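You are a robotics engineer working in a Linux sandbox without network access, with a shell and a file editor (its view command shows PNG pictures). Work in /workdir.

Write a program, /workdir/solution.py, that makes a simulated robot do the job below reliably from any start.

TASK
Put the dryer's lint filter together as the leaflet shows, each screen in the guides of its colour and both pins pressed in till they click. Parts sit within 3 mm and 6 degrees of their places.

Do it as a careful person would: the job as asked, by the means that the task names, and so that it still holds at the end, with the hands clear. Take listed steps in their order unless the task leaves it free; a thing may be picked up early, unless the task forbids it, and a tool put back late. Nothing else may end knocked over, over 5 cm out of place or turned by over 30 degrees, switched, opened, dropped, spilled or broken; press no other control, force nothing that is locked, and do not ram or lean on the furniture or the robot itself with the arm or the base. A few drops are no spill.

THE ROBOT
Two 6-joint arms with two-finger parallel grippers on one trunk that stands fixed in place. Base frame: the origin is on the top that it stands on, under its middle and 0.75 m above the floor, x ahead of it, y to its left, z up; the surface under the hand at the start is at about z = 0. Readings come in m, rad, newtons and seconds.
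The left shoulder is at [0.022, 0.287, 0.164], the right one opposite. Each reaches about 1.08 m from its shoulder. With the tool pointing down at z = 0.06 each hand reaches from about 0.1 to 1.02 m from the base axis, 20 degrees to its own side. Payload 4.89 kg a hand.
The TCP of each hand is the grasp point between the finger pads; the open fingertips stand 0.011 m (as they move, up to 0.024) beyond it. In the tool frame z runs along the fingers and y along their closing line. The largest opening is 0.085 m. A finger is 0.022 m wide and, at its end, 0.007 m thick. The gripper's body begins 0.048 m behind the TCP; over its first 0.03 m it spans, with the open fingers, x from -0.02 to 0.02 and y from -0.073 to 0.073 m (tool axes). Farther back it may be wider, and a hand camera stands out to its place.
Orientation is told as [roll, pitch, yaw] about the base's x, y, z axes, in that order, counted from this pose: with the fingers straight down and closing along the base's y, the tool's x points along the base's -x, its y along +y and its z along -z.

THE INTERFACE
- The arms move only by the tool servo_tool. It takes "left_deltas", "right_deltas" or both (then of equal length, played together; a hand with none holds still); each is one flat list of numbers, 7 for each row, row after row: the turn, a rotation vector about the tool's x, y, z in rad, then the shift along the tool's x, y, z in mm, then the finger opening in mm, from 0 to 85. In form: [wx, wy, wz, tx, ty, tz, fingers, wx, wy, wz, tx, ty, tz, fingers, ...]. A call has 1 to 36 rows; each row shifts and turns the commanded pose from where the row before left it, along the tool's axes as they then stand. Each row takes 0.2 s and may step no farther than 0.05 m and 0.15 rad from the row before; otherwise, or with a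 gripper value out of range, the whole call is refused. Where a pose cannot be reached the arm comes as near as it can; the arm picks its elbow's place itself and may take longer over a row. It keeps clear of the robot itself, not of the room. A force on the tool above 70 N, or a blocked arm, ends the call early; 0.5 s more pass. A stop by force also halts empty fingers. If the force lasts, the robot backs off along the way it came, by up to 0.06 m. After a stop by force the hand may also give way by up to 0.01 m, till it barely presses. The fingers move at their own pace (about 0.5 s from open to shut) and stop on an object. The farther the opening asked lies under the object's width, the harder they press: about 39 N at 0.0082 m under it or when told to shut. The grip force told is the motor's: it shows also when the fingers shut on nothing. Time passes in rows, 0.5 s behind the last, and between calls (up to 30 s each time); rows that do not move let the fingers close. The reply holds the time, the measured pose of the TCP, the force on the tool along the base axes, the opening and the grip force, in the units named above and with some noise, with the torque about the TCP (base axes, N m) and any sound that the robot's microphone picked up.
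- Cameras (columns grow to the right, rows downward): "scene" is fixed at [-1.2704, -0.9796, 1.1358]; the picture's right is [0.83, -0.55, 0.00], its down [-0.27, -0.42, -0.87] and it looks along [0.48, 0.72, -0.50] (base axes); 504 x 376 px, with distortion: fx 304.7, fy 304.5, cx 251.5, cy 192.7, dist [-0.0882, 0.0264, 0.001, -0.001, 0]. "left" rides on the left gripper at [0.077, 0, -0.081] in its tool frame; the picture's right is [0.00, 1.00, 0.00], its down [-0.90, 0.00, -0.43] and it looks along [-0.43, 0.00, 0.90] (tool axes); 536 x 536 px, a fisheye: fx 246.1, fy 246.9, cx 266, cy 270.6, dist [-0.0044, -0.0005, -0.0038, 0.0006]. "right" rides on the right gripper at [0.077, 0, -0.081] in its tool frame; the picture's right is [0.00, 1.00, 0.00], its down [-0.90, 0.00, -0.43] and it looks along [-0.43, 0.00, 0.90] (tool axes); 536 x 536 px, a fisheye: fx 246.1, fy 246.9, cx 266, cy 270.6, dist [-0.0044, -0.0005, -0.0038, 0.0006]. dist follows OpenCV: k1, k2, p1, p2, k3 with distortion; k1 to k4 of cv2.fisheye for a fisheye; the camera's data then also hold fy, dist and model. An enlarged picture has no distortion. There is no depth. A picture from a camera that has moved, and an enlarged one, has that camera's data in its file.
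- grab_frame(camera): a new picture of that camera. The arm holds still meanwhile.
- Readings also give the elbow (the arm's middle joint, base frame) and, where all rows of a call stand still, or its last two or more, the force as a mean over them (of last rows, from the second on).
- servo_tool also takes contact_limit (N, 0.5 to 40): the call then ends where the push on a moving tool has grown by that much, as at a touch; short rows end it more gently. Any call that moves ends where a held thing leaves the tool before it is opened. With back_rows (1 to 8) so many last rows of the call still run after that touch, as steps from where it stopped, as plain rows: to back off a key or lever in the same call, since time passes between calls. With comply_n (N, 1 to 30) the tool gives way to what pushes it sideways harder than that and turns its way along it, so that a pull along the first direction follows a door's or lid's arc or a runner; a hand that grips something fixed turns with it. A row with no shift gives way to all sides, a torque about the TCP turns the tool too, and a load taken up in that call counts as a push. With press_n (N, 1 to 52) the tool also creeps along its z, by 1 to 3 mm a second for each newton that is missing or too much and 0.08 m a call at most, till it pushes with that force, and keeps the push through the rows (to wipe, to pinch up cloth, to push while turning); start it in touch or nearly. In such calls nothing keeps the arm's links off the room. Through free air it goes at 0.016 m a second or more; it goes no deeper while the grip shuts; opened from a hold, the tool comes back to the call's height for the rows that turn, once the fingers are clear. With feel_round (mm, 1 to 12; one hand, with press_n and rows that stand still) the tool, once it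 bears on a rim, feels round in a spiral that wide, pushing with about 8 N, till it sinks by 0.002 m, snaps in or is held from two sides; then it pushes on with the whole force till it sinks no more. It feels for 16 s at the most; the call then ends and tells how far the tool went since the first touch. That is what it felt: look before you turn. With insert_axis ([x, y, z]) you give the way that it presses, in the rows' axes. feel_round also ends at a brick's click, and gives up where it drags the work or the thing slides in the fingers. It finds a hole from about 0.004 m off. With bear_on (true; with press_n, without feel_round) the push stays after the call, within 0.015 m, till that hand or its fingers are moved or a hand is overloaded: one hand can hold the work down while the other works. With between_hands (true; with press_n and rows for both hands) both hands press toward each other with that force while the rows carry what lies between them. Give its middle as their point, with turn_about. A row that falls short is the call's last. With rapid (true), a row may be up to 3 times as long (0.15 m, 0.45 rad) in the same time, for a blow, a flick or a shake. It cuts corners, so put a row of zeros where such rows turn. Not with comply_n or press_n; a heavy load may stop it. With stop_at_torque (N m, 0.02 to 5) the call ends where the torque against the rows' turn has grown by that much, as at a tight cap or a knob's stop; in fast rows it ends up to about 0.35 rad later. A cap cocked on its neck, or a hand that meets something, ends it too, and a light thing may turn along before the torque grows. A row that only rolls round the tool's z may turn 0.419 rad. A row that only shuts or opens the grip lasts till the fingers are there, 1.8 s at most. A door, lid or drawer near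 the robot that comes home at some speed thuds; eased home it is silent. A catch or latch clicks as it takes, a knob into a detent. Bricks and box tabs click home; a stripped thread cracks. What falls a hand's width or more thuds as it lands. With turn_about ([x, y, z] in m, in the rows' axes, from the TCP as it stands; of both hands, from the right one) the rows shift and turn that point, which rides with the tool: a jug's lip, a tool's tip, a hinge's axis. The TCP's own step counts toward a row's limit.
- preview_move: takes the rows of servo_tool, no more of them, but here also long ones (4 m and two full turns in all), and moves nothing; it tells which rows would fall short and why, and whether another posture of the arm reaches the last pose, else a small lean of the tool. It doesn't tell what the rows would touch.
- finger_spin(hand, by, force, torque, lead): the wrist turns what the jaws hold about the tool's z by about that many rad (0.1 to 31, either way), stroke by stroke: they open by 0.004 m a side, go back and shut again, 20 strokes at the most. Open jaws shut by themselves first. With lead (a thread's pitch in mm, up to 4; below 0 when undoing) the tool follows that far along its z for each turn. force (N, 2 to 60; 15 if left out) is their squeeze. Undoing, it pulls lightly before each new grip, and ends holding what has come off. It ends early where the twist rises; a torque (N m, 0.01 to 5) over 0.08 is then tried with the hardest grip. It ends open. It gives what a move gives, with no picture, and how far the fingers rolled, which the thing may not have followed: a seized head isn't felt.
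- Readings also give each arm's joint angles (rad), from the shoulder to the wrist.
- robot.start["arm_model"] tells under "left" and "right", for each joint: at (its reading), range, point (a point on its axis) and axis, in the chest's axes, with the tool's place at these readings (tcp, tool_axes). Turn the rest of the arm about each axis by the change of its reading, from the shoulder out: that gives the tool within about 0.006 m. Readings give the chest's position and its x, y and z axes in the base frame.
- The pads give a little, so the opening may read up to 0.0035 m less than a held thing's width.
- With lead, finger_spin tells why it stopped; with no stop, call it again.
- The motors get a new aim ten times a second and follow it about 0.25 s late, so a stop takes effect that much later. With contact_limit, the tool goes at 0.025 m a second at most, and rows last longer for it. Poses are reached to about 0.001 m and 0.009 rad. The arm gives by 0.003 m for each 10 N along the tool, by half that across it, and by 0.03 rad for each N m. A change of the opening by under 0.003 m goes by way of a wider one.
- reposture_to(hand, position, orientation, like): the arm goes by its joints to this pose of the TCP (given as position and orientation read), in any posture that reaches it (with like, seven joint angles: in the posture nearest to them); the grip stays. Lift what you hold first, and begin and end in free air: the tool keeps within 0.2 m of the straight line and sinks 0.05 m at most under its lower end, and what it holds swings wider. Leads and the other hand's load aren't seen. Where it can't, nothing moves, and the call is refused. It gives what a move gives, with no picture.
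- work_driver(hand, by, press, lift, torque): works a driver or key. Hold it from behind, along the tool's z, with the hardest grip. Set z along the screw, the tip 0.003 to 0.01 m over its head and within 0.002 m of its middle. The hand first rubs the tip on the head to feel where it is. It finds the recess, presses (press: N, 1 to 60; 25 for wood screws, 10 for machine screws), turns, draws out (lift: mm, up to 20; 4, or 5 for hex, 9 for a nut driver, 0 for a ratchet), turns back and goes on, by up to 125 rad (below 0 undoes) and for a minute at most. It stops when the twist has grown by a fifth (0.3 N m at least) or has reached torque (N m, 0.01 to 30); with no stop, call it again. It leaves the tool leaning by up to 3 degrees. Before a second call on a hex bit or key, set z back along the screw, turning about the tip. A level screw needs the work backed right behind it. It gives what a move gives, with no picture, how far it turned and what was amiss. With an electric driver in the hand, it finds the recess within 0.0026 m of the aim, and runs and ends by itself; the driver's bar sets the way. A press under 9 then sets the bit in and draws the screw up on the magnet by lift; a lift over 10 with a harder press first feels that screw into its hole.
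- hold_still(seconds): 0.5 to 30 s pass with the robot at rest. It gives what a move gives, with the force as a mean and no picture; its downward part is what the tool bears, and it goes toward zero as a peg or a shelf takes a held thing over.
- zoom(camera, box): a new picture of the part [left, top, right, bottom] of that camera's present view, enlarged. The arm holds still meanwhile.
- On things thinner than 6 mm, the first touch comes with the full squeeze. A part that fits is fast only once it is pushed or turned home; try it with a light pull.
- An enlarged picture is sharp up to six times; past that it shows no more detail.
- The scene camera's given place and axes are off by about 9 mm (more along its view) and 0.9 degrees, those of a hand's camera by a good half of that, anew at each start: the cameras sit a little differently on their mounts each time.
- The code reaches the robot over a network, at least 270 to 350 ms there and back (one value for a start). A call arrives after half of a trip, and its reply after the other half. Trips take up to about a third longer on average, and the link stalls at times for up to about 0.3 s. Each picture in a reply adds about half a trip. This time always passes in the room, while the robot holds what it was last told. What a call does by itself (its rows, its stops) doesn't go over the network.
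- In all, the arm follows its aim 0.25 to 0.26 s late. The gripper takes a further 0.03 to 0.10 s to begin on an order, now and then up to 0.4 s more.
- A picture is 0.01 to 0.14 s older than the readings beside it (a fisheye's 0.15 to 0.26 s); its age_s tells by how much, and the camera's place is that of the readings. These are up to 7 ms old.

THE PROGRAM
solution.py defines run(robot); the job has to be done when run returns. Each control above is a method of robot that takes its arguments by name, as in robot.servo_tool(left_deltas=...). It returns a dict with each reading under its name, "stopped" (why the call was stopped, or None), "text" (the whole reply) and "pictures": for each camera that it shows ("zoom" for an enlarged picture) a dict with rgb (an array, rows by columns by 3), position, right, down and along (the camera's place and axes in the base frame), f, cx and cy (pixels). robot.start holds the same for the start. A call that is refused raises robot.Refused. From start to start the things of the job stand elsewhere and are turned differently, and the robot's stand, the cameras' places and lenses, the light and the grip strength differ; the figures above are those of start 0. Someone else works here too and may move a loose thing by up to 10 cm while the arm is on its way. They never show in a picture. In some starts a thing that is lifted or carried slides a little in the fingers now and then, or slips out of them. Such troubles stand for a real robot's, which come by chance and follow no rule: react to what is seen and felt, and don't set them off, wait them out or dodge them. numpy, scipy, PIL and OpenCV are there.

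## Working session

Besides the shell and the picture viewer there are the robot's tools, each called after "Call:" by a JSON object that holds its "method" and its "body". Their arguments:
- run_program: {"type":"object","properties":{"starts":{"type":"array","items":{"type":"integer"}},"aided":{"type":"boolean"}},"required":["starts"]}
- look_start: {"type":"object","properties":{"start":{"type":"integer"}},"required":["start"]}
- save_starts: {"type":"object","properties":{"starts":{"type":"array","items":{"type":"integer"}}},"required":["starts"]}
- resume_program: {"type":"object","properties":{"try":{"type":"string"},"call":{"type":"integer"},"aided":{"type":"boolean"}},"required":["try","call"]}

Start 0 reads:
time_s: 0.0
left_position: [0.3309, 0.2037, 0.3345]
left_orientation: [0.0, -0.002, 0.0]
left_wrist_force: [0.7, 0.2, 0.0]
left_moment: [-0.01, 0.05, -0.01]
left_opening: 0.0853
left_grip_force: 0.0
left_joint angles: [0.276, -0.417, 0.0, 1.927, 1.511, 1.571, 0.276]
left_elbow: [-0.1062, 0.4599, 0.5504]
right_position: [0.5468, -0.1249, 0.2904]
right_orientation: [0.002, 0.0, 0.0]
right_wrist_force: [-0.7, 0.6, 0.3]
right_moment: [0.02, 0.0, -0.02]
right_opening: 0.0854
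right_grip_force: 0.0
right_joint angles: [0.307, 0.154, 0.0, 1.55, 1.705, 1.569, 0.307]
right_elbow: [0.1166, -0.3947, 0.5865]
chest position: [0.0001, -0.0, 0.164]
chest axes: [[1.0, -0.0002, 0.0], [0.0002, 1.0, 0.0], [0.0, 0.0, 1.0]]
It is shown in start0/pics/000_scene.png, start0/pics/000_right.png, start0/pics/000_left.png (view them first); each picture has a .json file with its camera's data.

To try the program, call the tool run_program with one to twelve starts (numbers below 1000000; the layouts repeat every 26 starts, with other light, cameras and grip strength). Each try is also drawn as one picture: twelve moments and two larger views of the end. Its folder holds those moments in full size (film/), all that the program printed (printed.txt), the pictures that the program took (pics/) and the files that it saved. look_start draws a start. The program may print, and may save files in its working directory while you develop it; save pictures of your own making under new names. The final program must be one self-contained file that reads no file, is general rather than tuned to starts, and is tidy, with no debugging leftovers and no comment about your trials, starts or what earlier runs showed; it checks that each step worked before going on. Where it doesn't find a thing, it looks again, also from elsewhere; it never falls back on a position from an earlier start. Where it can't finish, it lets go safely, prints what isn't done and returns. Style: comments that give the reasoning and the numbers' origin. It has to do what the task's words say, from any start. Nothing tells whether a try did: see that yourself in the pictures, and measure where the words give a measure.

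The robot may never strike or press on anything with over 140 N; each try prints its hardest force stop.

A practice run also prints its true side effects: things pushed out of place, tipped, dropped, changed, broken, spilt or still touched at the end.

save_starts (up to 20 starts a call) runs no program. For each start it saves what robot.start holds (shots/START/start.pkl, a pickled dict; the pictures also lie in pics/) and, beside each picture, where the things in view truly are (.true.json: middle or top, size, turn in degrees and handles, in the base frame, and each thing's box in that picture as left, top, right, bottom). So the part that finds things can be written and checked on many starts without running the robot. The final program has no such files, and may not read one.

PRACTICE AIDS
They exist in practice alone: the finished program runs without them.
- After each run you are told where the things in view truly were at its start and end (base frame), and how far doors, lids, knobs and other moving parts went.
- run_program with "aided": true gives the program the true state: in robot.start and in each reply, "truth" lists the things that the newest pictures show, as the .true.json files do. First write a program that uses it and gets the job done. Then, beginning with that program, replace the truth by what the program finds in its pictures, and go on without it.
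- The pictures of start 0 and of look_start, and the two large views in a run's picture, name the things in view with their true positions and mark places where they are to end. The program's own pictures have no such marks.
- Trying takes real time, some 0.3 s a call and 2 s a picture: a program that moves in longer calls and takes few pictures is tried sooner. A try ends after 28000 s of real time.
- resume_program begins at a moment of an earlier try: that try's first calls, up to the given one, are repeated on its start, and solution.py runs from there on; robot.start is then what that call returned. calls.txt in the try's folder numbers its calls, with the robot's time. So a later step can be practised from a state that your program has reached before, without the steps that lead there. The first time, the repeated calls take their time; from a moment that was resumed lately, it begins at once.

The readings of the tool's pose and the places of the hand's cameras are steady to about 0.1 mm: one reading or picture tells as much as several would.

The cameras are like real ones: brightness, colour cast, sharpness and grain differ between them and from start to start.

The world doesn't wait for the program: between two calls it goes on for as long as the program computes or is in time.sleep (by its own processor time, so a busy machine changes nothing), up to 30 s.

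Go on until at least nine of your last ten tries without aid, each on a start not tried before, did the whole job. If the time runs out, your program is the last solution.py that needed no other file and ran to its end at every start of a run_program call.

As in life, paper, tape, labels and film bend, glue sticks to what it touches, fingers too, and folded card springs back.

```bash
cd /workdir; ls -laR . | head -50; cat start0/pics/*.json; nproc; free -g
```

```text
.:
total 16
drwxr-xr-x  4 agent agent 4096 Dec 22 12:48 .
drwxr-xr-x 22 root  root  4096 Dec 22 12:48 ..
drwxr-xr-x  2 agent agent 4096 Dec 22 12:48 pics
drwxr-xr-x  3 agent agent 4096 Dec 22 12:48 start0

./pics:
total 8
drwxr-xr-x 2 agent agent 4096 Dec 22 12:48 .
drwxr-xr-x 4 agent agent 4096 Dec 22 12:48 ..

./start0:
total 12
drwxr-xr-x 3 agent agent 4096 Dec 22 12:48 .
drwxr-xr-x 4 agent agent 4096 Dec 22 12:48 ..
drwxr-xr-x 2 agent agent 4096 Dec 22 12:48 pics

./start0/pics:
total 976
drwxr-xr-x 2 agent agent   4096 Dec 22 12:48 .
drwxr-xr-x 3 agent agent   4096 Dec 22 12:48 ..
-rw-r--r-- 1 agent agent    274 Jan  1  1970 000_left.json
-rw-r--r-- 1 agent agent 355274 Jan  1  1970 000_left.png
-rw-r--r-- 1 agent agent    273 Jan  1  1970 000_right.json
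-rw-r--r-- 1 agent agent 365114 Jan  1  1970 000_right.png
-rw-r--r-- 1 agent agent    275 Jan  1  1970 000_scene.json
-rw-r--r-- 1 agent agent 251343 Jan  1  1970 000_scene.png
{"position": [0.2527, 0.2043, 0.4156], "right": [0.0017, 1.0, 0.0002], "down": [0.9021, -0.0016, 0.4314], "along": [0.4314, -0.0006, -0.9021], "f": 246.1, "cx": 266.0, "cy": 270.6, "fy": 246.9, "dist": [-0.0044, -0.0005, -0.0038, 0.0006], "model": "fisheye", "age_s": 0.167}{"position": [0.4702, -0.1248, 0.372], "right": [0.0018, 1.0, 0.0019], "down": [0.9025, -0.0024, 0.4306], "along": [0.4306, 0.0009, -0.9025], "f": 246.1, "cx": 266.0, "cy": 270.6, "fy": 246.9, "dist": [-0.0044, -0.0005, -0.0038, 0.0006], "model": "fisheye", "age_s": 0.203}{"position": [-1.2704, -0.9796, 1.1358], "right": [0.8344, -0.5512, 0.0], "down": [-0.2746, -0.4157, -0.867], "along": [0.4779, 0.7234, -0.4982], "f": 304.7, "cx": 251.5, "cy": 192.7, "fy": 304.5, "dist": [-0.0882, 0.0264, 0.001, -0.001, 0], "model": "radial", "age_s": 0.07}2
               total        used        free      shared  buff/cache   available
Mem:               3           0           3           0           0           3
Swap:              0           0           0
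```

View /workdir/start0/pics/000_scene.png

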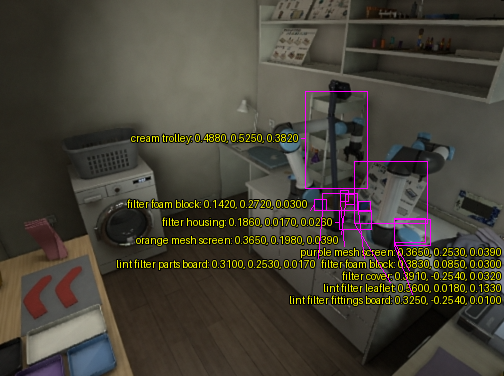

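View /workdir/start0/pics/000_right.png

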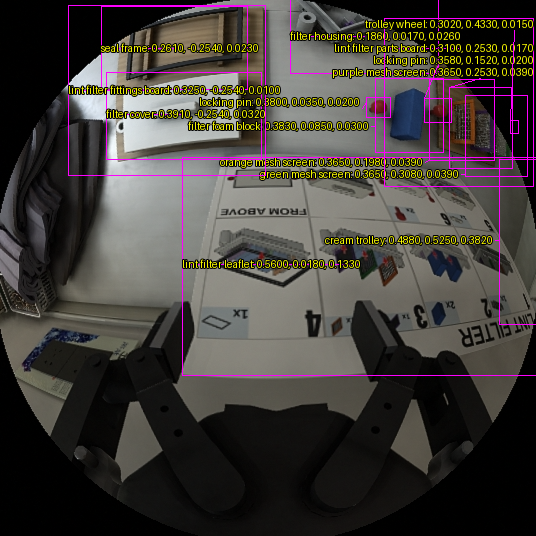

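View /workdir/start0/pics/000_left.png

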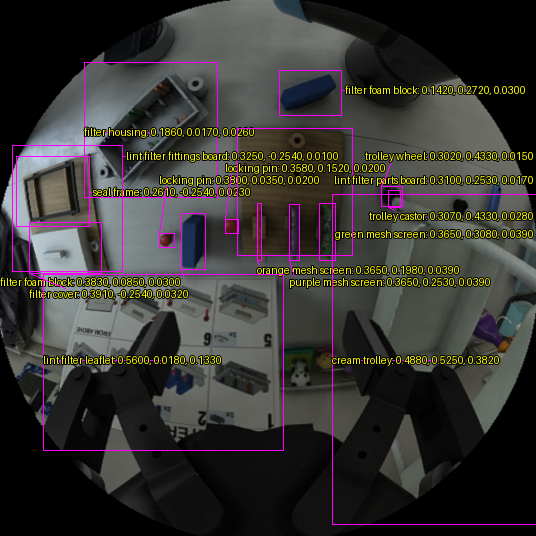

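Call:
{"method": "save_starts", "body": {"starts": [0,1,2,3,4,5,6,7,8,9,10,11,12,13,14,15,16,17,18,19]}}

```text
shots/0: start.pkl, pics/000_scene.true.json, pics/000_right.true.json, pics/000_left.true.json
shots/1: start.pkl, pics/000_scene.true.json, pics/000_right.true.json, pics/000_left.true.json
shots/2: start.pkl, pics/000_scene.true.json, pics/000_right.true.json, pics/000_left.true.json
shots/3: start.pkl, pics/000_scene.true.json, pics/000_right.true.json, pics/000_left.true.json
shots/4: start.pkl, pics/000_scene.true.json, pics/000_right.true.json, pics/000_left.true.json
shots/5: start.pkl, pics/000_scene.true.json, pics/000_right.true.json, pics/000_left.true.json
shots/6: start.pkl, pics/000_scene.true.json, pics/000_right.true.json, pics/000_left.true.json
shots/7: start.pkl, pics/000_scene.true.json, pics/000_right.true.json, pics/000_left.true.json
shots/8: start.pkl, pics/000_scene.true.json, pics/000_right.true.json, pics/000_left.true.json
shots/9: start.pkl, pics/000_scene.true.json, pics/000_right.true.json, pics/000_left.true.json
shots/10: start.pkl, pics/000_scene.true.json, pics/000_right.true.json, pics/000_left.true.json
shots/11: start.pkl, pics/000_scene.true.json, pics/000_right.true.json, pics/000_left.true.json
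shots/12: start.pkl, pics/000_scene.true.json, pics/000_right.true.json, pics/000_left.true.json
shots/13: start.pkl, pics/000_scene.true.json, pics/000_right.true.json, pics/000_left.true.json
shots/14: start.pkl, pics/000_scene.true.json, pics/000_right.true.json, pics/000_left.true.json
shots/15: start.pkl, pics/000_scene.true.json, pics/000_right.true.json, pics/000_left.true.json
shots/16: start.pkl, pics/000_scene.true.json, pics/000_right.true.json, pics/000_left.true.json
shots/17: start.pkl, pics/000_scene.true.json, pics/000_right.true.json, pics/000_left.true.json
shots/18: start.pkl, pics/000_scene.true.json, pics/000_right.true.json, pics/000_left.true.json
shots/19: start.pkl, pics/000_scene.true.json, pics/000_right.true.json, pics/000_left.true.json
```

Call:
{"method": "save_starts", "body": {"starts": [20,21,22,23,24,25]}}

```text
shots/20: start.pkl, pics/000_scene.true.json, pics/000_right.true.json, pics/000_left.true.json
shots/21: start.pkl, pics/000_scene.true.json, pics/000_right.true.json, pics/000_left.true.json
shots/22: start.pkl, pics/000_scene.true.json, pics/000_right.true.json, pics/000_left.true.json
shots/23: start.pkl, pics/000_scene.true.json, pics/000_right.true.json, pics/000_left.true.json
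shots/24: start.pkl, pics/000_scene.true.json, pics/000_right.true.json, pics/000_left.true.json
shots/25: start.pkl, pics/000_scene.true.json, pics/000_right.true.json, pics/000_left.true.json
```

```bash
cd /workdir; ls -R shots/0; cat shots/0/pics/000_left.true.json; echo; python3 -c "
import pickle
s=pickle.load(open('shots/0/start.pkl','rb'))
for k,v in s.items():
    if k=='pictures':
        for c,p in v.items(): print(c,{a:(b if a!='rgb' else b.shape) for a,b in p.items()})
    else: print(k,v)
"; python3 -c "import cv2,scipy,numpy,sys;print(cv2.__version__,scipy.__version__,numpy.__version__,sys.version)"; pip list 2>/dev/null
```

```text
shots/0:
pics
start.pkl

shots/0/pics:
000_left.json
000_left.png
000_left.true.json
000_right.json
000_right.png
000_right.true.json
000_scene.json
000_scene.png
000_scene.true.json
{"time_s": 0.0, "things": [{"name": "filter housing", "centre": [0.186, 0.017, 0.026], "size": [0.236, 0.108, 0.052], "yaw": -55.0, "tilt": 0, "foot_top_z": [0.0, 0.052], "box": [84, 62, 217, 197]}, {"name": "orange mesh screen", "centre": [0.365, 0.198, 0.039], "size": [0.004, 0.078, 0.062], "yaw": -90.0, "tilt": 0, "foot_top_z": [0.008, 0.07], "box": [257, 203, 261, 260]}, {"name": "green mesh screen", "centre": [0.365, 0.308, 0.039], "size": [0.004, 0.078, 0.062], "yaw": -90.0, "tilt": 0, "foot_top_z": [0.008, 0.07], "box": [319, 203, 335, 260]}, {"name": "purple mesh screen", "centre": [0.365, 0.253, 0.039], "size": [0.004, 0.078, 0.062], "yaw": -90.0, "tilt": 0, "foot_top_z": [0.008, 0.07], "box": [289, 204, 299, 260]}, {"name": "filter foam block", "centre": [0.383, 0.085, 0.03], "size": [0.024, 0.078, 0.06], "yaw": -99.0, "tilt": 0, "foot_top_z": [0.0, 0.06], "box": [181, 213, 205, 269]}, {"name": "filter foam block", "centre": [0.142, 0.272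, 0.03], "size": [0.024, 0.078, 0.06], "yaw": 26.0, "tilt": 0, "foot_top_z": [0.0, 0.06], "box": [279, 70, 341, 115]}, {"name": "seal frame", "centre": [0.261, -0.254, 0.023], "size": [0.185, 0.105, 0.006], "yaw": -90.0, "tilt": 0, "foot_top_z": [0.02, 0.026], "box": [16, 156, 89, 226]}, {"name": "filter cover", "centre": [0.391, -0.254, 0.032], "size": [0.236, 0.098, 0.047], "yaw": -90.0, "tilt": 0, "foot_top_z": [0.008, 0.055], "box": [29, 222, 101, 273]}, {"name": "locking pin", "centre": [0.38, 0.035, 0.02], "size": [0.021, 0.021, 0.04], "yaw": -115.0, "tilt": 0, "foot_top_z": [0.0, 0.04], "box": [159, 233, 174, 247]}, {"name": "locking pin", "centre": [0.358, 0.152, 0.02], "size": [0.021, 0.021, 0.04], "yaw": 55.0, "tilt": 0, "foot_top_z": [0.0, 0.04], "box": [225, 219, 238, 233]}, {"name": "lint filter leaflet", "centre": [0.56, 0.018, 0.133], "size": [0.42, 0.193, 0.265], "yaw": -90.0, "tilt": 0, "foot_top_z": [0.0, 0.265], "box": [43, 274, 283, 450]}, {"name": "lint filter parts board", "centre": [0.31, 0.253, 0.017], "size": [0.17, 0.22, 0.034], "yaw": -90.0, "tilt": 0, "foot_top_z": [0.0, 0.034], "box": [237, 128, 352, 255]}, {"name": "cream trolley", "centre": [0.488, 0.525, 0.382], "size": [0.235, 0.376, 0.684], "yaw": -90.0, "tilt": 0, "foot_top_z": [0.04, 0.724], "box": [332, 194, 539, 524]}, {"name": "trolley castor", "centre": [0.307, 0.433, 0.028], "moves": "turns", "axis": [0.0, 0.0, 1.0], "pivot": [0.311, 0.433, 0.0], "now": 0.0, "shut_open": [0.0, 360.0], "box": [388, 190, 400, 207]}, {"name": "lint filter fittings board", "centre": [0.325, -0.254, 0.01], "size": [0.246, 0.25, 0.02], "yaw": -90.0, "tilt": 0, "foot_top_z": [0.0, 0.02], "box": [12, 145, 122, 271]}, {"name": "trolley wheel", "centre": [0.302, 0.433, 0.015], "moves": "turns", "axis": [0.0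, -1.0, 0.0], "pivot": [0.302, 0.433, 0.015], "now": 0.0, "shut_open": [0.0, 360.0], "box": [381, 186, 402, 206]}]}
stopped None
text time_s: 0.0
left_position: [0.3309, 0.2037, 0.3345]
left_orientation: [0.0, -0.002, 0.0]
left_wrist_force: [0.7, 0.2, 0.0]
left_moment: [-0.01, 0.05, -0.01]
left_opening: 0.0853
left_grip_force: 0.0
left_joint angles: [0.276, -0.417, 0.0, 1.927, 1.511, 1.571, 0.276]
left_elbow: [-0.1062, 0.4599, 0.5504]
right_position: [0.5468, -0.1249, 0.2904]
right_orientation: [0.002, 0.0, 0.0]
right_wrist_force: [-0.7, 0.6, 0.3]
right_moment: [0.02, 0.0, -0.02]
right_opening: 0.0854
right_grip_force: 0.0
right_joint angles: [0.307, 0.154, 0.0, 1.55, 1.705, 1.569, 0.307]
right_elbow: [0.1166, -0.3947, 0.5865]
chest position: [0.0001, -0.0, 0.164]
chest axes: [[1.0, -0.0002, 0.0], [0.0002, 1.0, 0.0], [0.0, 0.0, 1.0]]
time_s 0.0
left_position [0.3309, 0.2037, 0.3345]
left_orientation [0.0, -0.002, 0.0]
left_wrist_force [0.7, 0.2, 0.0]
left_moment [-0.01, 0.05, -0.01]
left_opening 0.0853
left_grip_force 0.0
left_joint angles [0.276, -0.417, 0.0, 1.927, 1.511, 1.571, 0.276]
left_elbow [-0.1062, 0.4599, 0.5504]
right_position [0.5468, -0.1249, 0.2904]
right_orientation [0.002, 0.0, 0.0]
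right_wrist_force [-0.7, 0.6, 0.3]
right_moment [0.02, 0.0, -0.02]
right_opening 0.0854
right_grip_force 0.0
right_joint angles [0.307, 0.154, 0.0, 1.55, 1.705, 1.569, 0.307]
right_elbow [0.1166, -0.3947, 0.5865]
chest position [0.0001, -0.0, 0.164]
chest axes [[1.0, -0.0002, 0.0], [0.0002, 1.0, 0.0], [0.0, 0.0, 1.0]]
scene {'position': array([-1.2704, -0.9796,  1.1358]), 'right': array([ 0.8344, -0.5512,  0.    ]), 'down': array([-0.2746, -0.4157, -0.867 ]), 'along': array([ 0.4779,  0.7234, -0.4982]), 'f': 304.7, 'cx': 251.5, 'cy': 192.7, 'fy': 304.5, 'dist': array([-0.0882,  0.0264,  0.001 , -0.001 ,  0.    ]), 'model': 'radial', 'age_s': 0.07, 'rgb': (376, 504, 3)}
right {'position': array([ 0.4702, -0.1248,  0.372 ]), 'right': array([0.0018, 1.    , 0.0019]), 'down': array([ 0.9025, -0.0024,  0.4306]), 'along': array([ 4.306e-01,  9.000e-04, -9.025e-01]), 'f': 246.1, 'cx': 266.0, 'cy': 270.6, 'fy': 246.9, 'dist': array([-0.0044, -0.0005, -0.0038,  0.0006]), 'model': 'fisheye', 'age_s': 0.203, 'rgb': (536, 536, 3)}
left {'position': array([0.2527, 0.2043, 0.4156]), 'right': array([1.7e-03, 1.0e+00, 2.0e-04]), 'down': array([ 0.9021, -0.0016,  0.4314]), 'along': array([ 4.314e-01, -6.000e-04, -9.021e-01]), 'f': 246.1, 'cx': 266.0, 'cy': 270.6, 'fy': 246.9, 'dist': array([-0.0044, -0.0005, -0.0038,  0.0006]), 'model': 'fisheye', 'age_s': 0.167, 'rgb': (536, 536, 3)}
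arm_model {'left': {'at': [0.27629, -0.41713, 0.0, 1.92754, 1.51198, 1.5708, 0.27611], 'range': [[-2.96706, 2.96706], [-1.65806, 1.95477], [0.0, 0.0], [0.03491, 2.86234], [-1.15192, 4.76475], [-2.96706, 2.96706], [-3.05433, 3.05433]], 'point': [[0.06, 0.42, 0.0], [0.0223, 0.2872, 0.0], [0.0223, 0.2872, 0.0], [-0.1076, 0.4602, 0.3886], [0.2689, 0.3535, 0.4123], [0.2342, 0.2313, 0.4123], [0.3306, 0.204, 0.3124]], 'axis': [[0.0, 0.0, -1.0], [0.2729, 0.9621, 0.0], [0.0, 0.0, 0.0], [0.2729, 0.9621, 0.0], [-0.2729, -0.9621, 0.0], [0.9621, -0.2729, 0.0016], [-0.0015, 0.0005, 1.0]], 'slides': [False, False, False, False, False, False, False], 'tcp': [0.3308, 0.2039, 0.1704], 'tool_axes': [[-1.0, 0.0003, -0.0016], [0.0003, 1.0, -0.0005], [0.0015, -0.0005, -1.0]]}, 'right': {'at': [0.30753, 0.15289, 0.0, 1.55055, 1.70466, 1.56992, 0.30805], 'range': [[-2.96706, 2.96706], [-1.65806, 1.95477], [0.0, 0.0], [0.03491, 2.86234], [-1.15192, 4.76475], [-2.96706, 2.96706], [-3.05433, 3.05433]], 'point': [[0.06, -0.42, 0.0], [0.0182, -0.2885, 0.0], [0.0182, -0.2885, 0.0], [0.1196, -0.3937, 0.4201], [0.4899, -0.2762, 0.3682], [0.4515, -0.1551, 0.3682], [0.5468, -0.1247, 0.2683]], 'axis': [[0.0, 0.0, 1.0], [-0.3026, 0.9531, 0.0], [0.0, 0.0, 0.0], [-0.3026, 0.9531, 0.0], [0.3026, -0.9531, 0.0], [-0.9531, -0.3026, -0.0011], [0.0008, 0.0012, -1.0]], 'slides': [False, False, False, False, False, False, False], 'tcp': [0.547, -0.1246, 0.1263], 'tool_axes': [[-1.0, 0.0006, -0.0008], [0.0006, 1.0, 0.0012], [0.0008, 0.0012, -1.0]]}}
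4.12.0 1.16.1 2.3.5 3.13.15 (main, Aug  5 2026, 12:25:43) [GCC 15.3.0]
```

```bash
cd /workdir; cat > lay.py <<'E'
import json,glob,pickle,sys
for s in range(26):
    th={}
    for f in glob.glob(f'shots/{s}/pics/*.true.json'):
        for t in json.load(open(f))['things']:
            th[(t['name'],tuple(t.get('centre',t.get('top',[0]))))]=t
    st=pickle.load(open(f'shots/{s}/start.pkl','rb'))
    print('==',s,'L',st['left_position'],st['left_orientation'],'R',st['right_position'],st['right_orientation'],st['chest position'],st['pictures']['scene']['position'])
    for k in sorted(th):
        t=th[k]
        print('  ',t['name'],t.get('centre'),t.get('size'),t.get('yaw'),t.get('tilt') or '',t.get('foot_top_z'),{a:b for a,b in t.items() if a not in('name','centre','size','yaw','tilt','foot_top_z','box')} or '')
E
python3 lay.py > lay.txt; head -90 lay.txt; grep == lay.txt
```

```text
== 0 L [0.3309, 0.2037, 0.3345] [0.0, -0.002, 0.0] R [0.5468, -0.1249, 0.2904] [0.002, 0.0, 0.0] [0.0001, -0.0, 0.164] [-1.2704 -0.9796  1.1358]
   cream trolley [0.488, 0.525, 0.382] [0.235, 0.376, 0.684] -90.0  [0.04, 0.724] 
   filter cover [0.391, -0.254, 0.032] [0.236, 0.098, 0.047] -90.0  [0.008, 0.055] 
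   filter foam block [0.142, 0.272, 0.03] [0.024, 0.078, 0.06] 26.0  [0.0, 0.06] 
   filter foam block [0.383, 0.085, 0.03] [0.024, 0.078, 0.06] -99.0  [0.0, 0.06] 
   filter housing [0.186, 0.017, 0.026] [0.236, 0.108, 0.052] -55.0  [0.0, 0.052] 
   green mesh screen [0.365, 0.308, 0.039] [0.004, 0.078, 0.062] -90.0  [0.008, 0.07] 
   lint filter fittings board [0.325, -0.254, 0.01] [0.246, 0.25, 0.02] -90.0  [0.0, 0.02] 
   lint filter leaflet [0.56, 0.018, 0.133] [0.42, 0.193, 0.265] -90.0  [0.0, 0.265] 
   lint filter parts board [0.31, 0.253, 0.017] [0.17, 0.22, 0.034] -90.0  [0.0, 0.034] 
   locking pin [0.358, 0.152, 0.02] [0.021, 0.021, 0.04] 55.0  [0.0, 0.04] 
   locking pin [0.38, 0.035, 0.02] [0.021, 0.021, 0.04] -115.0  [0.0, 0.04] 
   orange mesh screen [0.365, 0.198, 0.039] [0.004, 0.078, 0.062] -90.0  [0.008, 0.07] 
   purple mesh screen [0.365, 0.253, 0.039] [0.004, 0.078, 0.062] -90.0  [0.008, 0.07] 
   seal frame [0.261, -0.254, 0.023] [0.185, 0.105, 0.006] -90.0  [0.02, 0.026] 
   trolley castor [0.307, 0.433, 0.028] None None  None {'moves': 'turns', 'axis': [0.0, 0.0, 1.0], 'pivot': [0.311, 0.433, 0.0], 'now': 0.0, 'shut_open': [0.0, 360.0]}
   trolley wheel [0.302, 0.433, 0.015] None None  None {'moves': 'turns', 'axis': [0.0, -1.0, 0.0], 'pivot': [0.302, 0.433, 0.015], 'now': 0.0, 'shut_open': [0.0, 360.0]}
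== 1 L [0.2701, 0.279, 0.3509] [0.0, 0.0, 0.0] R [0.4744, -0.0156, 0.2819] [0.0, 0.0, 0.0] [-0.0001, 0.0001, 0.1639] [-0.4204 -0.4952  1.4126]
   cream trolley [0.488, 0.525, 0.382] [0.235, 0.376, 0.684] -90.0  [0.04, 0.724] 
   filter cover [0.38, -0.246, 0.032] [0.236, 0.098, 0.047] -91.0  [0.008, 0.055] 
   filter foam block [0.077, 0.161, 0.03] [0.024, 0.078, 0.06] 37.0  [0.0, 0.06] 
   filter foam block [0.182, 0.058, 0.03] [0.024, 0.078, 0.06] -162.0  [0.0, 0.06] 
   filter housing [0.319, 0.026, 0.026] [0.236, 0.108, 0.052] -112.0  [0.0, 0.052] 
   green mesh screen [0.388, 0.312, 0.039] [0.004, 0.078, 0.062] -90.0  [0.008, 0.07] 
   lint filter fittings board [0.314, -0.245, 0.01] [0.246, 0.25, 0.02] -91.0  [0.0, 0.02] 
   lint filter leaflet [0.56, 0.018, 0.133] [0.42, 0.193, 0.265] -90.0  [0.0, 0.265] 
   lint filter parts board [0.332, 0.258, 0.017] [0.17, 0.22, 0.034] -90.0  [0.0, 0.034] 
   locking pin [0.181, 0.312, 0.02] [0.021, 0.021, 0.04] -141.0  [0.0, 0.04] 
   locking pin [0.277, 0.189, 0.028] [0.021, 0.021, 0.04] 37.0  [0.008, 0.048] 
   orange mesh screen [0.387, 0.202, 0.039] [0.004, 0.078, 0.062] -90.0  [0.008, 0.07] 
   purple mesh screen [0.387, 0.257, 0.039] [0.004, 0.078, 0.062] -90.0  [0.008, 0.07] 
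   seal frame [0.25, -0.245, 0.023] [0.185, 0.105, 0.006] -91.0  [0.02, 0.026] 
   trolley castor [0.307, 0.433, 0.028] None None  None {'moves': 'turns', 'axis': [0.0, 0.0, 1.0], 'pivot': [0.311, 0.433, 0.0], 'now': 0.0, 'shut_open': [0.0, 360.0]}
   trolley wheel [0.302, 0.433, 0.015] None None  None {'moves': 'turns', 'axis': [0.0, -1.0, 0.0], 'pivot': [0.302, 0.433, 0.015], 'now': 0.0, 'shut_open': [0.0, 360.0]}
== 2 L [0.3448, 0.179, 0.3562] [0.0, 0.0, 0.0] R [0.5487, -0.118, 0.3117] [0.0, 0.0, 0.0] [-0.0, 0.0001, 0.1639] [-1.3692 -0.2446  1.3149]
   cream trolley [0.488, 0.525, 0.382] [0.235, 0.376, 0.684] -90.0  [0.04, 0.724] 
   filter cover [0.376, -0.269, 0.032] [0.236, 0.098, 0.047] -95.0  [0.008, 0.055] 
   filter foam block [0.089, 0.278, 0.03] [0.024, 0.078, 0.06] -84.0  [0.0, 0.06] 
   filter foam block [0.226, 0.121, 0.03] [0.024, 0.078, 0.06] 40.0  [0.0, 0.06] 
   filter housing [0.227, -0.019, 0.026] [0.236, 0.108, 0.052] 167.0  [0.0, 0.052] 
   green mesh screen [0.365, 0.308, 0.039] [0.004, 0.078, 0.062] -90.0  [0.008, 0.07] 
   lint filter fittings board [0.31, -0.264, 0.01] [0.246, 0.25, 0.02] -95.0  [0.0, 0.02] 
   lint filter leaflet [0.561, 0.007, 0.133] [0.42, 0.193, 0.265] -90.0  [0.0, 0.265] 
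   lint filter parts board [0.31, 0.253, 0.017] [0.17, 0.22, 0.034] -90.0  [0.0, 0.034] 
   locking pin [0.16, 0.215, 0.02] [0.021, 0.021, 0.04] -16.0  [0.0, 0.04] 
   locking pin [0.351, 0.126, 0.02] [0.021, 0.021, 0.04] 26.0  [0.0, 0.04] 
   orange mesh screen [0.365, 0.198, 0.039] [0.004, 0.078, 0.062] -90.0  [0.008, 0.07] 
   purple mesh screen [0.365, 0.253, 0.039] [0.004, 0.078, 0.062] -90.0  [0.008, 0.07] 
   seal frame [0.247, -0.259, 0.023] [0.185, 0.105, 0.006] -95.0  [0.02, 0.026] 
   trolley castor [0.307, 0.433, 0.028] None None  None {'moves': 'turns', 'axis': [0.0, 0.0, 1.0], 'pivot': [0.311, 0.433, 0.0], 'now': 0.0, 'shut_open': [0.0, 360.0]}
   trolley wheel [0.302, 0.433, 0.015] None None  None {'moves': 'turns', 'axis': [0.0, -1.0, 0.0], 'pivot': [0.302, 0.433, 0.015], 'now': 0.0, 'shut_open': [0.0, 360.0]}
== 3 L [0.4735, 0.7078, 0.2719] [0.0, 0.0, 0.0] R [0.5463, -0.1287, 0.357] [0.0, 0.0, 0.0] [-0.0001, -0.0001, 0.164] [-1.1478 -0.9621  1.2985]
   cream trolley [0.488, 0.475, 0.382] [0.235, 0.376, 0.684] -90.0  [0.04, 0.724] 
   filter cover [0.375, -0.288, 0.032] [0.236, 0.098, 0.047] -87.0  [0.008, 0.055] 
   filter foam block [0.155, 0.288, 0.012] [0.024, 0.078, 0.06] 131.0 90 [0.0, 0.024] 
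   filter foam block [0.502, 0.253, 0.03] [0.024, 0.078, 0.06] 72.0  [0.0, 0.06] 
   filter housing [0.225, -0.029, 0.026] [0.236, 0.108, 0.052] -14.0  [0.0, 0.052] 
   green mesh screen [0.365, 0.258, 0.039] [0.004, 0.078, 0.062] -90.0  [0.008, 0.07] 
   iron plug [0.738, 0.84, 0.18] [0.036, 0.04, 0.043] -90.0 90 [0.16, 0.2] 
   lint filter leaflet [0.56, -0.032, 0.133] [0.42, 0.193, 0.265] -90.0  [0.0, 0.265] 
   lint roller [0.34, 0.67, 0.026] [0.217, 0.051, 0.051] -6.0  [0.0, 0.051] {'handles': [[0.284, 0.676, 0.026]]}
   locking pin [0.154, 0.119, 0.02] [0.021, 0.021, 0.04] 107.0  [0.0, 0.04] 
   locking pin [0.425, -0.009, 0.02] [0.021, 0.021, 0.04] 26.0  [0.0, 0.04] 
   orange mesh screen [0.365, 0.148, 0.039] [0.004, 0.078, 0.062] -90.0  [0.008, 0.07] 
   purple mesh screen [0.365, 0.203, 0.039] [0.004, 0.078, 0.062] -90.0  [0.008, 0.07] 
   seal frame [0.245, -0.295, 0.023] [0.185, 0.105, 0.006] -87.0  [0.02, 0.026] 
   small spray bottle [0.58, 0.74, 0.112] [0.099, 0.052, 0.225] -70.0  [0.0, 0.225] 
   small spray bottle trigger [0.57, 0.769, 0.18] None None  None {'handles': [[0.567, 0.775, 0.175]], 'moves': 'turns', 'axis': [-0.94, -0.34, 0.0], 'pivot': [0.571, 0.765, 0.203], 'now': -0.0, 'shut_open': [0.0, 20.0]}
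== 4 L [0.3224, 0.2169, 0.3595] [0.0, 0.0, 0.0] R [0.6122, -0.1685, 0.3149] [0.0, 0.0, 0.0] [0.0001, -0.0001, 0.1641] [-0.7084 -0.8028  1.0753]
   cream trolley [0.488, 0.525, 0.382] [0.235, 0.376, 0.684] -90.0  [0.04, 0.724] 
   filter cover [0.379, -0.251, 0.032] [0.236, 0.098, 0.047] -89.0  [0.008, 0.055] 
   filter foam block [0.05, 0.15, 0.03] [0.024, 0.078, 0.06] 156.0  [0.0, 0.06] 
   filter foam block [0.319, 0.148, 0.03] [0.024, 0.078, 0.06] 82.0  [0.0, 0.06] 
   filter housing [0.272, -0.004, 0.026] [0.236, 0.108, 0.052] -7.0  [0.0, 0.052] 
   green mesh screen [0.365, 0.308, 0.039] [0.004, 0.078, 0.062] -90.0  [0.008, 0.07] 
   lint filter fittings board [0.313, -0.252, 0.01] [0.246, 0.25, 0.02] -89.0  [0.0, 0.02] 
   lint filter leaflet [0.56, 0.018, 0.133] [0.42, 0.193, 0.265] -90.0  [0.0, 0.265] 
   lint filter parts board [0.31, 0.253, 0.017] [0.17, 0.22, 0.034] -90.0  [0.0, 0.034] 
   locking pin [0.21, 0.153, 0.02] [0.021, 0.021, 0.04] -156.0  [0.0, 0.04] 
   locking pin [0.398, 0.121, 0.02] [0.021, 0.021, 0.04] -172.0  [0.0, 0.04] 
   orange mesh screen [0.365, 0.198, 0.039] [0.004, 0.078, 0.062] -90.0  [0.008, 0.07] 
   purple mesh screen [0.365, 0.253, 0.039] [0.004, 0.078, 0.062] -90.0  [0.008, 0.07] 
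   seal frame [0.249, -0.253, 0.023] [0.185, 0.105, 0.006] -89.0  [0.02, 0.026] 
   trolley castor [0.307, 0.433, 0.028] None None  None {'moves': 'turns', 'axis': [0.0, 0.0, 1.0], 'pivot': [0.311, 0.433, 0.0], 'now': 0.0, 'shut_open': [0.0, 360.0]}
   trolley wheel [0.302, 0.433, 0.015] None None  None {'moves': 'turns', 'axis': [0.0, -1.0, 0.0], 'pivot': [0.302, 0.433, 0.015], 'now': 0.0, 'shut_open': [0.0, 360.0]}
== 5 L [0.2858, 0.263, 0.3587] [0.0, 0.0, 0.0] R [0.5587, -0.0523, 0.3272] [0.0, 0.0, 0.0] [0.0002, 0.0001, 0.164] [-1.4767 -0.5121  1.539 ]
   cream trolley [0.488, 0.525, 0.382] [0.235, 0.376, 0.684] -90.0  [0.04, 0.724] 
   filter cover [0.381, -0.272, 0.032] [0.236, 0.098, 0.047] -89.0  [0.008, 0.055] 
   filter foam block [0.025, 0.188, 0.03] [0.024, 0.078, 0.06] -2.0  [0.0, 0.06] 
   filter foam block [0.265, 0.321, 0.038] [0.024, 0.078, 0.06] -91.0  [0.008, 0.068] 
== 0 L [0.3309, 0.2037, 0.3345] [0.0, -0.002, 0.0] R [0.5468, -0.1249, 0.2904] [0.002, 0.0, 0.0] [0.0001, -0.0, 0.164] [-1.2704 -0.9796  1.1358]
== 1 L [0.2701, 0.279, 0.3509] [0.0, 0.0, 0.0] R [0.4744, -0.0156, 0.2819] [0.0, 0.0, 0.0] [-0.0001, 0.0001, 0.1639] [-0.4204 -0.4952  1.4126]
== 2 L [0.3448, 0.179, 0.3562] [0.0, 0.0, 0.0] R [0.5487, -0.118, 0.3117] [0.0, 0.0, 0.0] [-0.0, 0.0001, 0.1639] [-1.3692 -0.2446  1.3149]
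== 3 L [0.4735, 0.7078, 0.2719] [0.0, 0.0, 0.0] R [0.5463, -0.1287, 0.357] [0.0, 0.0, 0.0] [-0.0001, -0.0001, 0.164] [-1.1478 -0.9621  1.2985]
== 4 L [0.3224, 0.2169, 0.3595] [0.0, 0.0, 0.0] R [0.6122, -0.1685, 0.3149] [0.0, 0.0, 0.0] [0.0001, -0.0001, 0.1641] [-0.7084 -0.8028  1.0753]
== 5 L [0.2858, 0.263, 0.3587] [0.0, 0.0, 0.0] R [0.5587, -0.0523, 0.3272] [0.0, 0.0, 0.0] [0.0002, 0.0001, 0.164] [-1.4767 -0.5121  1.539 ]
== 6 L [0.3, 0.247, 0.27] [0.0, 0.0, 0.0] R [0.5607, -0.0217, 0.338] [0.0, 0.0, 0.0] [0.0001, -0.0002, 0.164] [-0.0555 -0.9656  0.7614]
== 7 L [0.296, 0.2514, 0.3246] [0.0, 0.0, 0.0] R [0.5511, -0.1053, 0.265] [0.002, 0.0, 0.0] [-0.0001, 0.0001, 0.1639] [-0.2664 -0.4318  1.5406]
== 8 L [0.3499, 0.1683, 0.2863] [0.0, 0.0, 0.0] R [0.4632, -0.1046, 0.3618] [0.0, 0.0, 0.0] [-0.0001, 0.0, 0.1641] [-1.081  -0.3126  1.426 ]
== 9 L [0.4738, 0.7076, 0.2719] [0.0, 0.0, 0.0] R [0.5422, -0.1446, 0.289] [0.002, 0.0, 0.0] [-0.0001, 0.0002, 0.164] [-1.5906 -1.1133  1.5442]
== 10 L [0.3201, 0.22, 0.3189] [0.0, 0.0, 0.0] R [0.6436, -0.241, 0.2697] [0.0, 0.0, 0.0] [-0.0, -0.0, 0.1642] [-0.9446 -0.3055  1.5128]
== 11 L [0.3522, 0.1639, 0.2905] [0.0, -0.002, 0.0] R [0.5639, -0.1867, 0.3337] [0.0, 0.0, 0.0] [0.0002, -0.0, 0.1641] [-0.9897 -0.1595  1.5738]
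== 12 L [0.3561, 0.1549, 0.3643] [0.0, 0.0, 0.0] R [0.5385, -0.1569, 0.2801] [0.0, 0.0, 0.0] [0.0001, 0.0002, 0.164] [-1.0668 -0.3137  1.4842]
== 13 L [0.3055, 0.2398, 0.3321] [0.0, 0.0, 0.0] R [0.5593, -0.0432, 0.2762] [0.002, 0.0, 0.0] [0.0, -0.0, 0.1639] [-0.3479 -0.3979  1.535 ]
== 14 L [0.3064, 0.2391, 0.2607] [0.0, 0.0, 0.0] R [0.561, 0.0126, 0.3159] [0.0, -0.002, 0.0] [-0.0002, -0.0002, 0.1639] [-1.3896 -0.222   1.321 ]
== 15 L [0.2516, 0.2962, 0.2936] [0.002, 0.0, 0.0] R [0.5589, -0.0458, 0.2825] [0.002, 0.0, 0.0] [-0.0001, -0.0001, 0.1639] [-0.3912 -0.5511  1.4149]
== 16 L [0.3151, 0.2273, 0.3583] [0.0, 0.0, 0.0] R [0.5531, -0.094, 0.3072] [0.002, -0.002, -0.002] [0.0001, -0.0001, 0.164] [-1.2389 -0.5373  1.1136]
== 17 L [0.3015, 0.245, 0.3602] [0.0, 0.0, 0.0] R [0.5567, -0.0692, 0.3484] [0.0, 0.0, 0.0] [0.0001, -0.0, 0.1641] [-0.4076 -0.466   1.4797]
== 18 L [0.3498, 0.1691, 0.2994] [0.0, 0.0, 0.0] R [0.5222, -0.2053, 0.3574] [0.0, 0.0, 0.0] [-0.0, 0.0002, 0.164] [-0.4705 -0.5049  1.421 ]
== 19 L [0.3487, 0.322, 0.361] [0.0, 0.0, 0.0] R [0.4695, -0.0705, 0.2712] [0.0, 0.0, 0.0] [0.0, -0.0, 0.1639] [-0.2514 -0.4023  1.4994]
== 20 L [0.3429, 0.1833, 0.3247] [0.0, -0.001, 0.0] R [0.5417, -0.1455, 0.2729] [0.0, 0.0, 0.0] [0.0002, -0.0, 0.164] [-0.0732 -0.9965  0.6713]
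== 21 L [0.3354, 0.1957, 0.2946] [0.0, -0.002, 0.0] R [0.5421, -0.1437, 0.3451] [0.0, 0.0, 0.0] [0.0001, 0.0001, 0.1639] [-0.3808 -0.6171  1.346 ]
== 22 L [0.4736, 0.7076, 0.2722] [0.002, 0.0, 0.0] R [0.6314, -0.1558, 0.2639] [0.0, 0.0, 0.0] [0.0002, -0.0001, 0.1639] [-1.2367 -0.9113  1.3532]
== 23 L [0.313, 0.2302, 0.3143] [0.0, 0.0, 0.0] R [0.5554, -0.0786, 0.2979] [0.001, 0.0, -0.002] [-0.0, -0.0, 0.164] [-1.1965 -0.9742  1.2103]
== 24 L [0.6177, 0.4855, 0.2722] [0.0, 0.0, 0.0] R [0.6534, -0.282, 0.2718] [0.0, 0.0, 0.0] [0.0, -0.0001, 0.1641] [-0.9627 -1.2827  1.4767]
== 25 L [0.3413, 0.3301, 0.2634] [0.0, 0.0, 0.0] R [0.5538, -0.0896, 0.3586] [0.0, 0.0, 0.0] [-0.0, 0.0001, 0.164] [-1.3751 -0.3009  1.2456]
```

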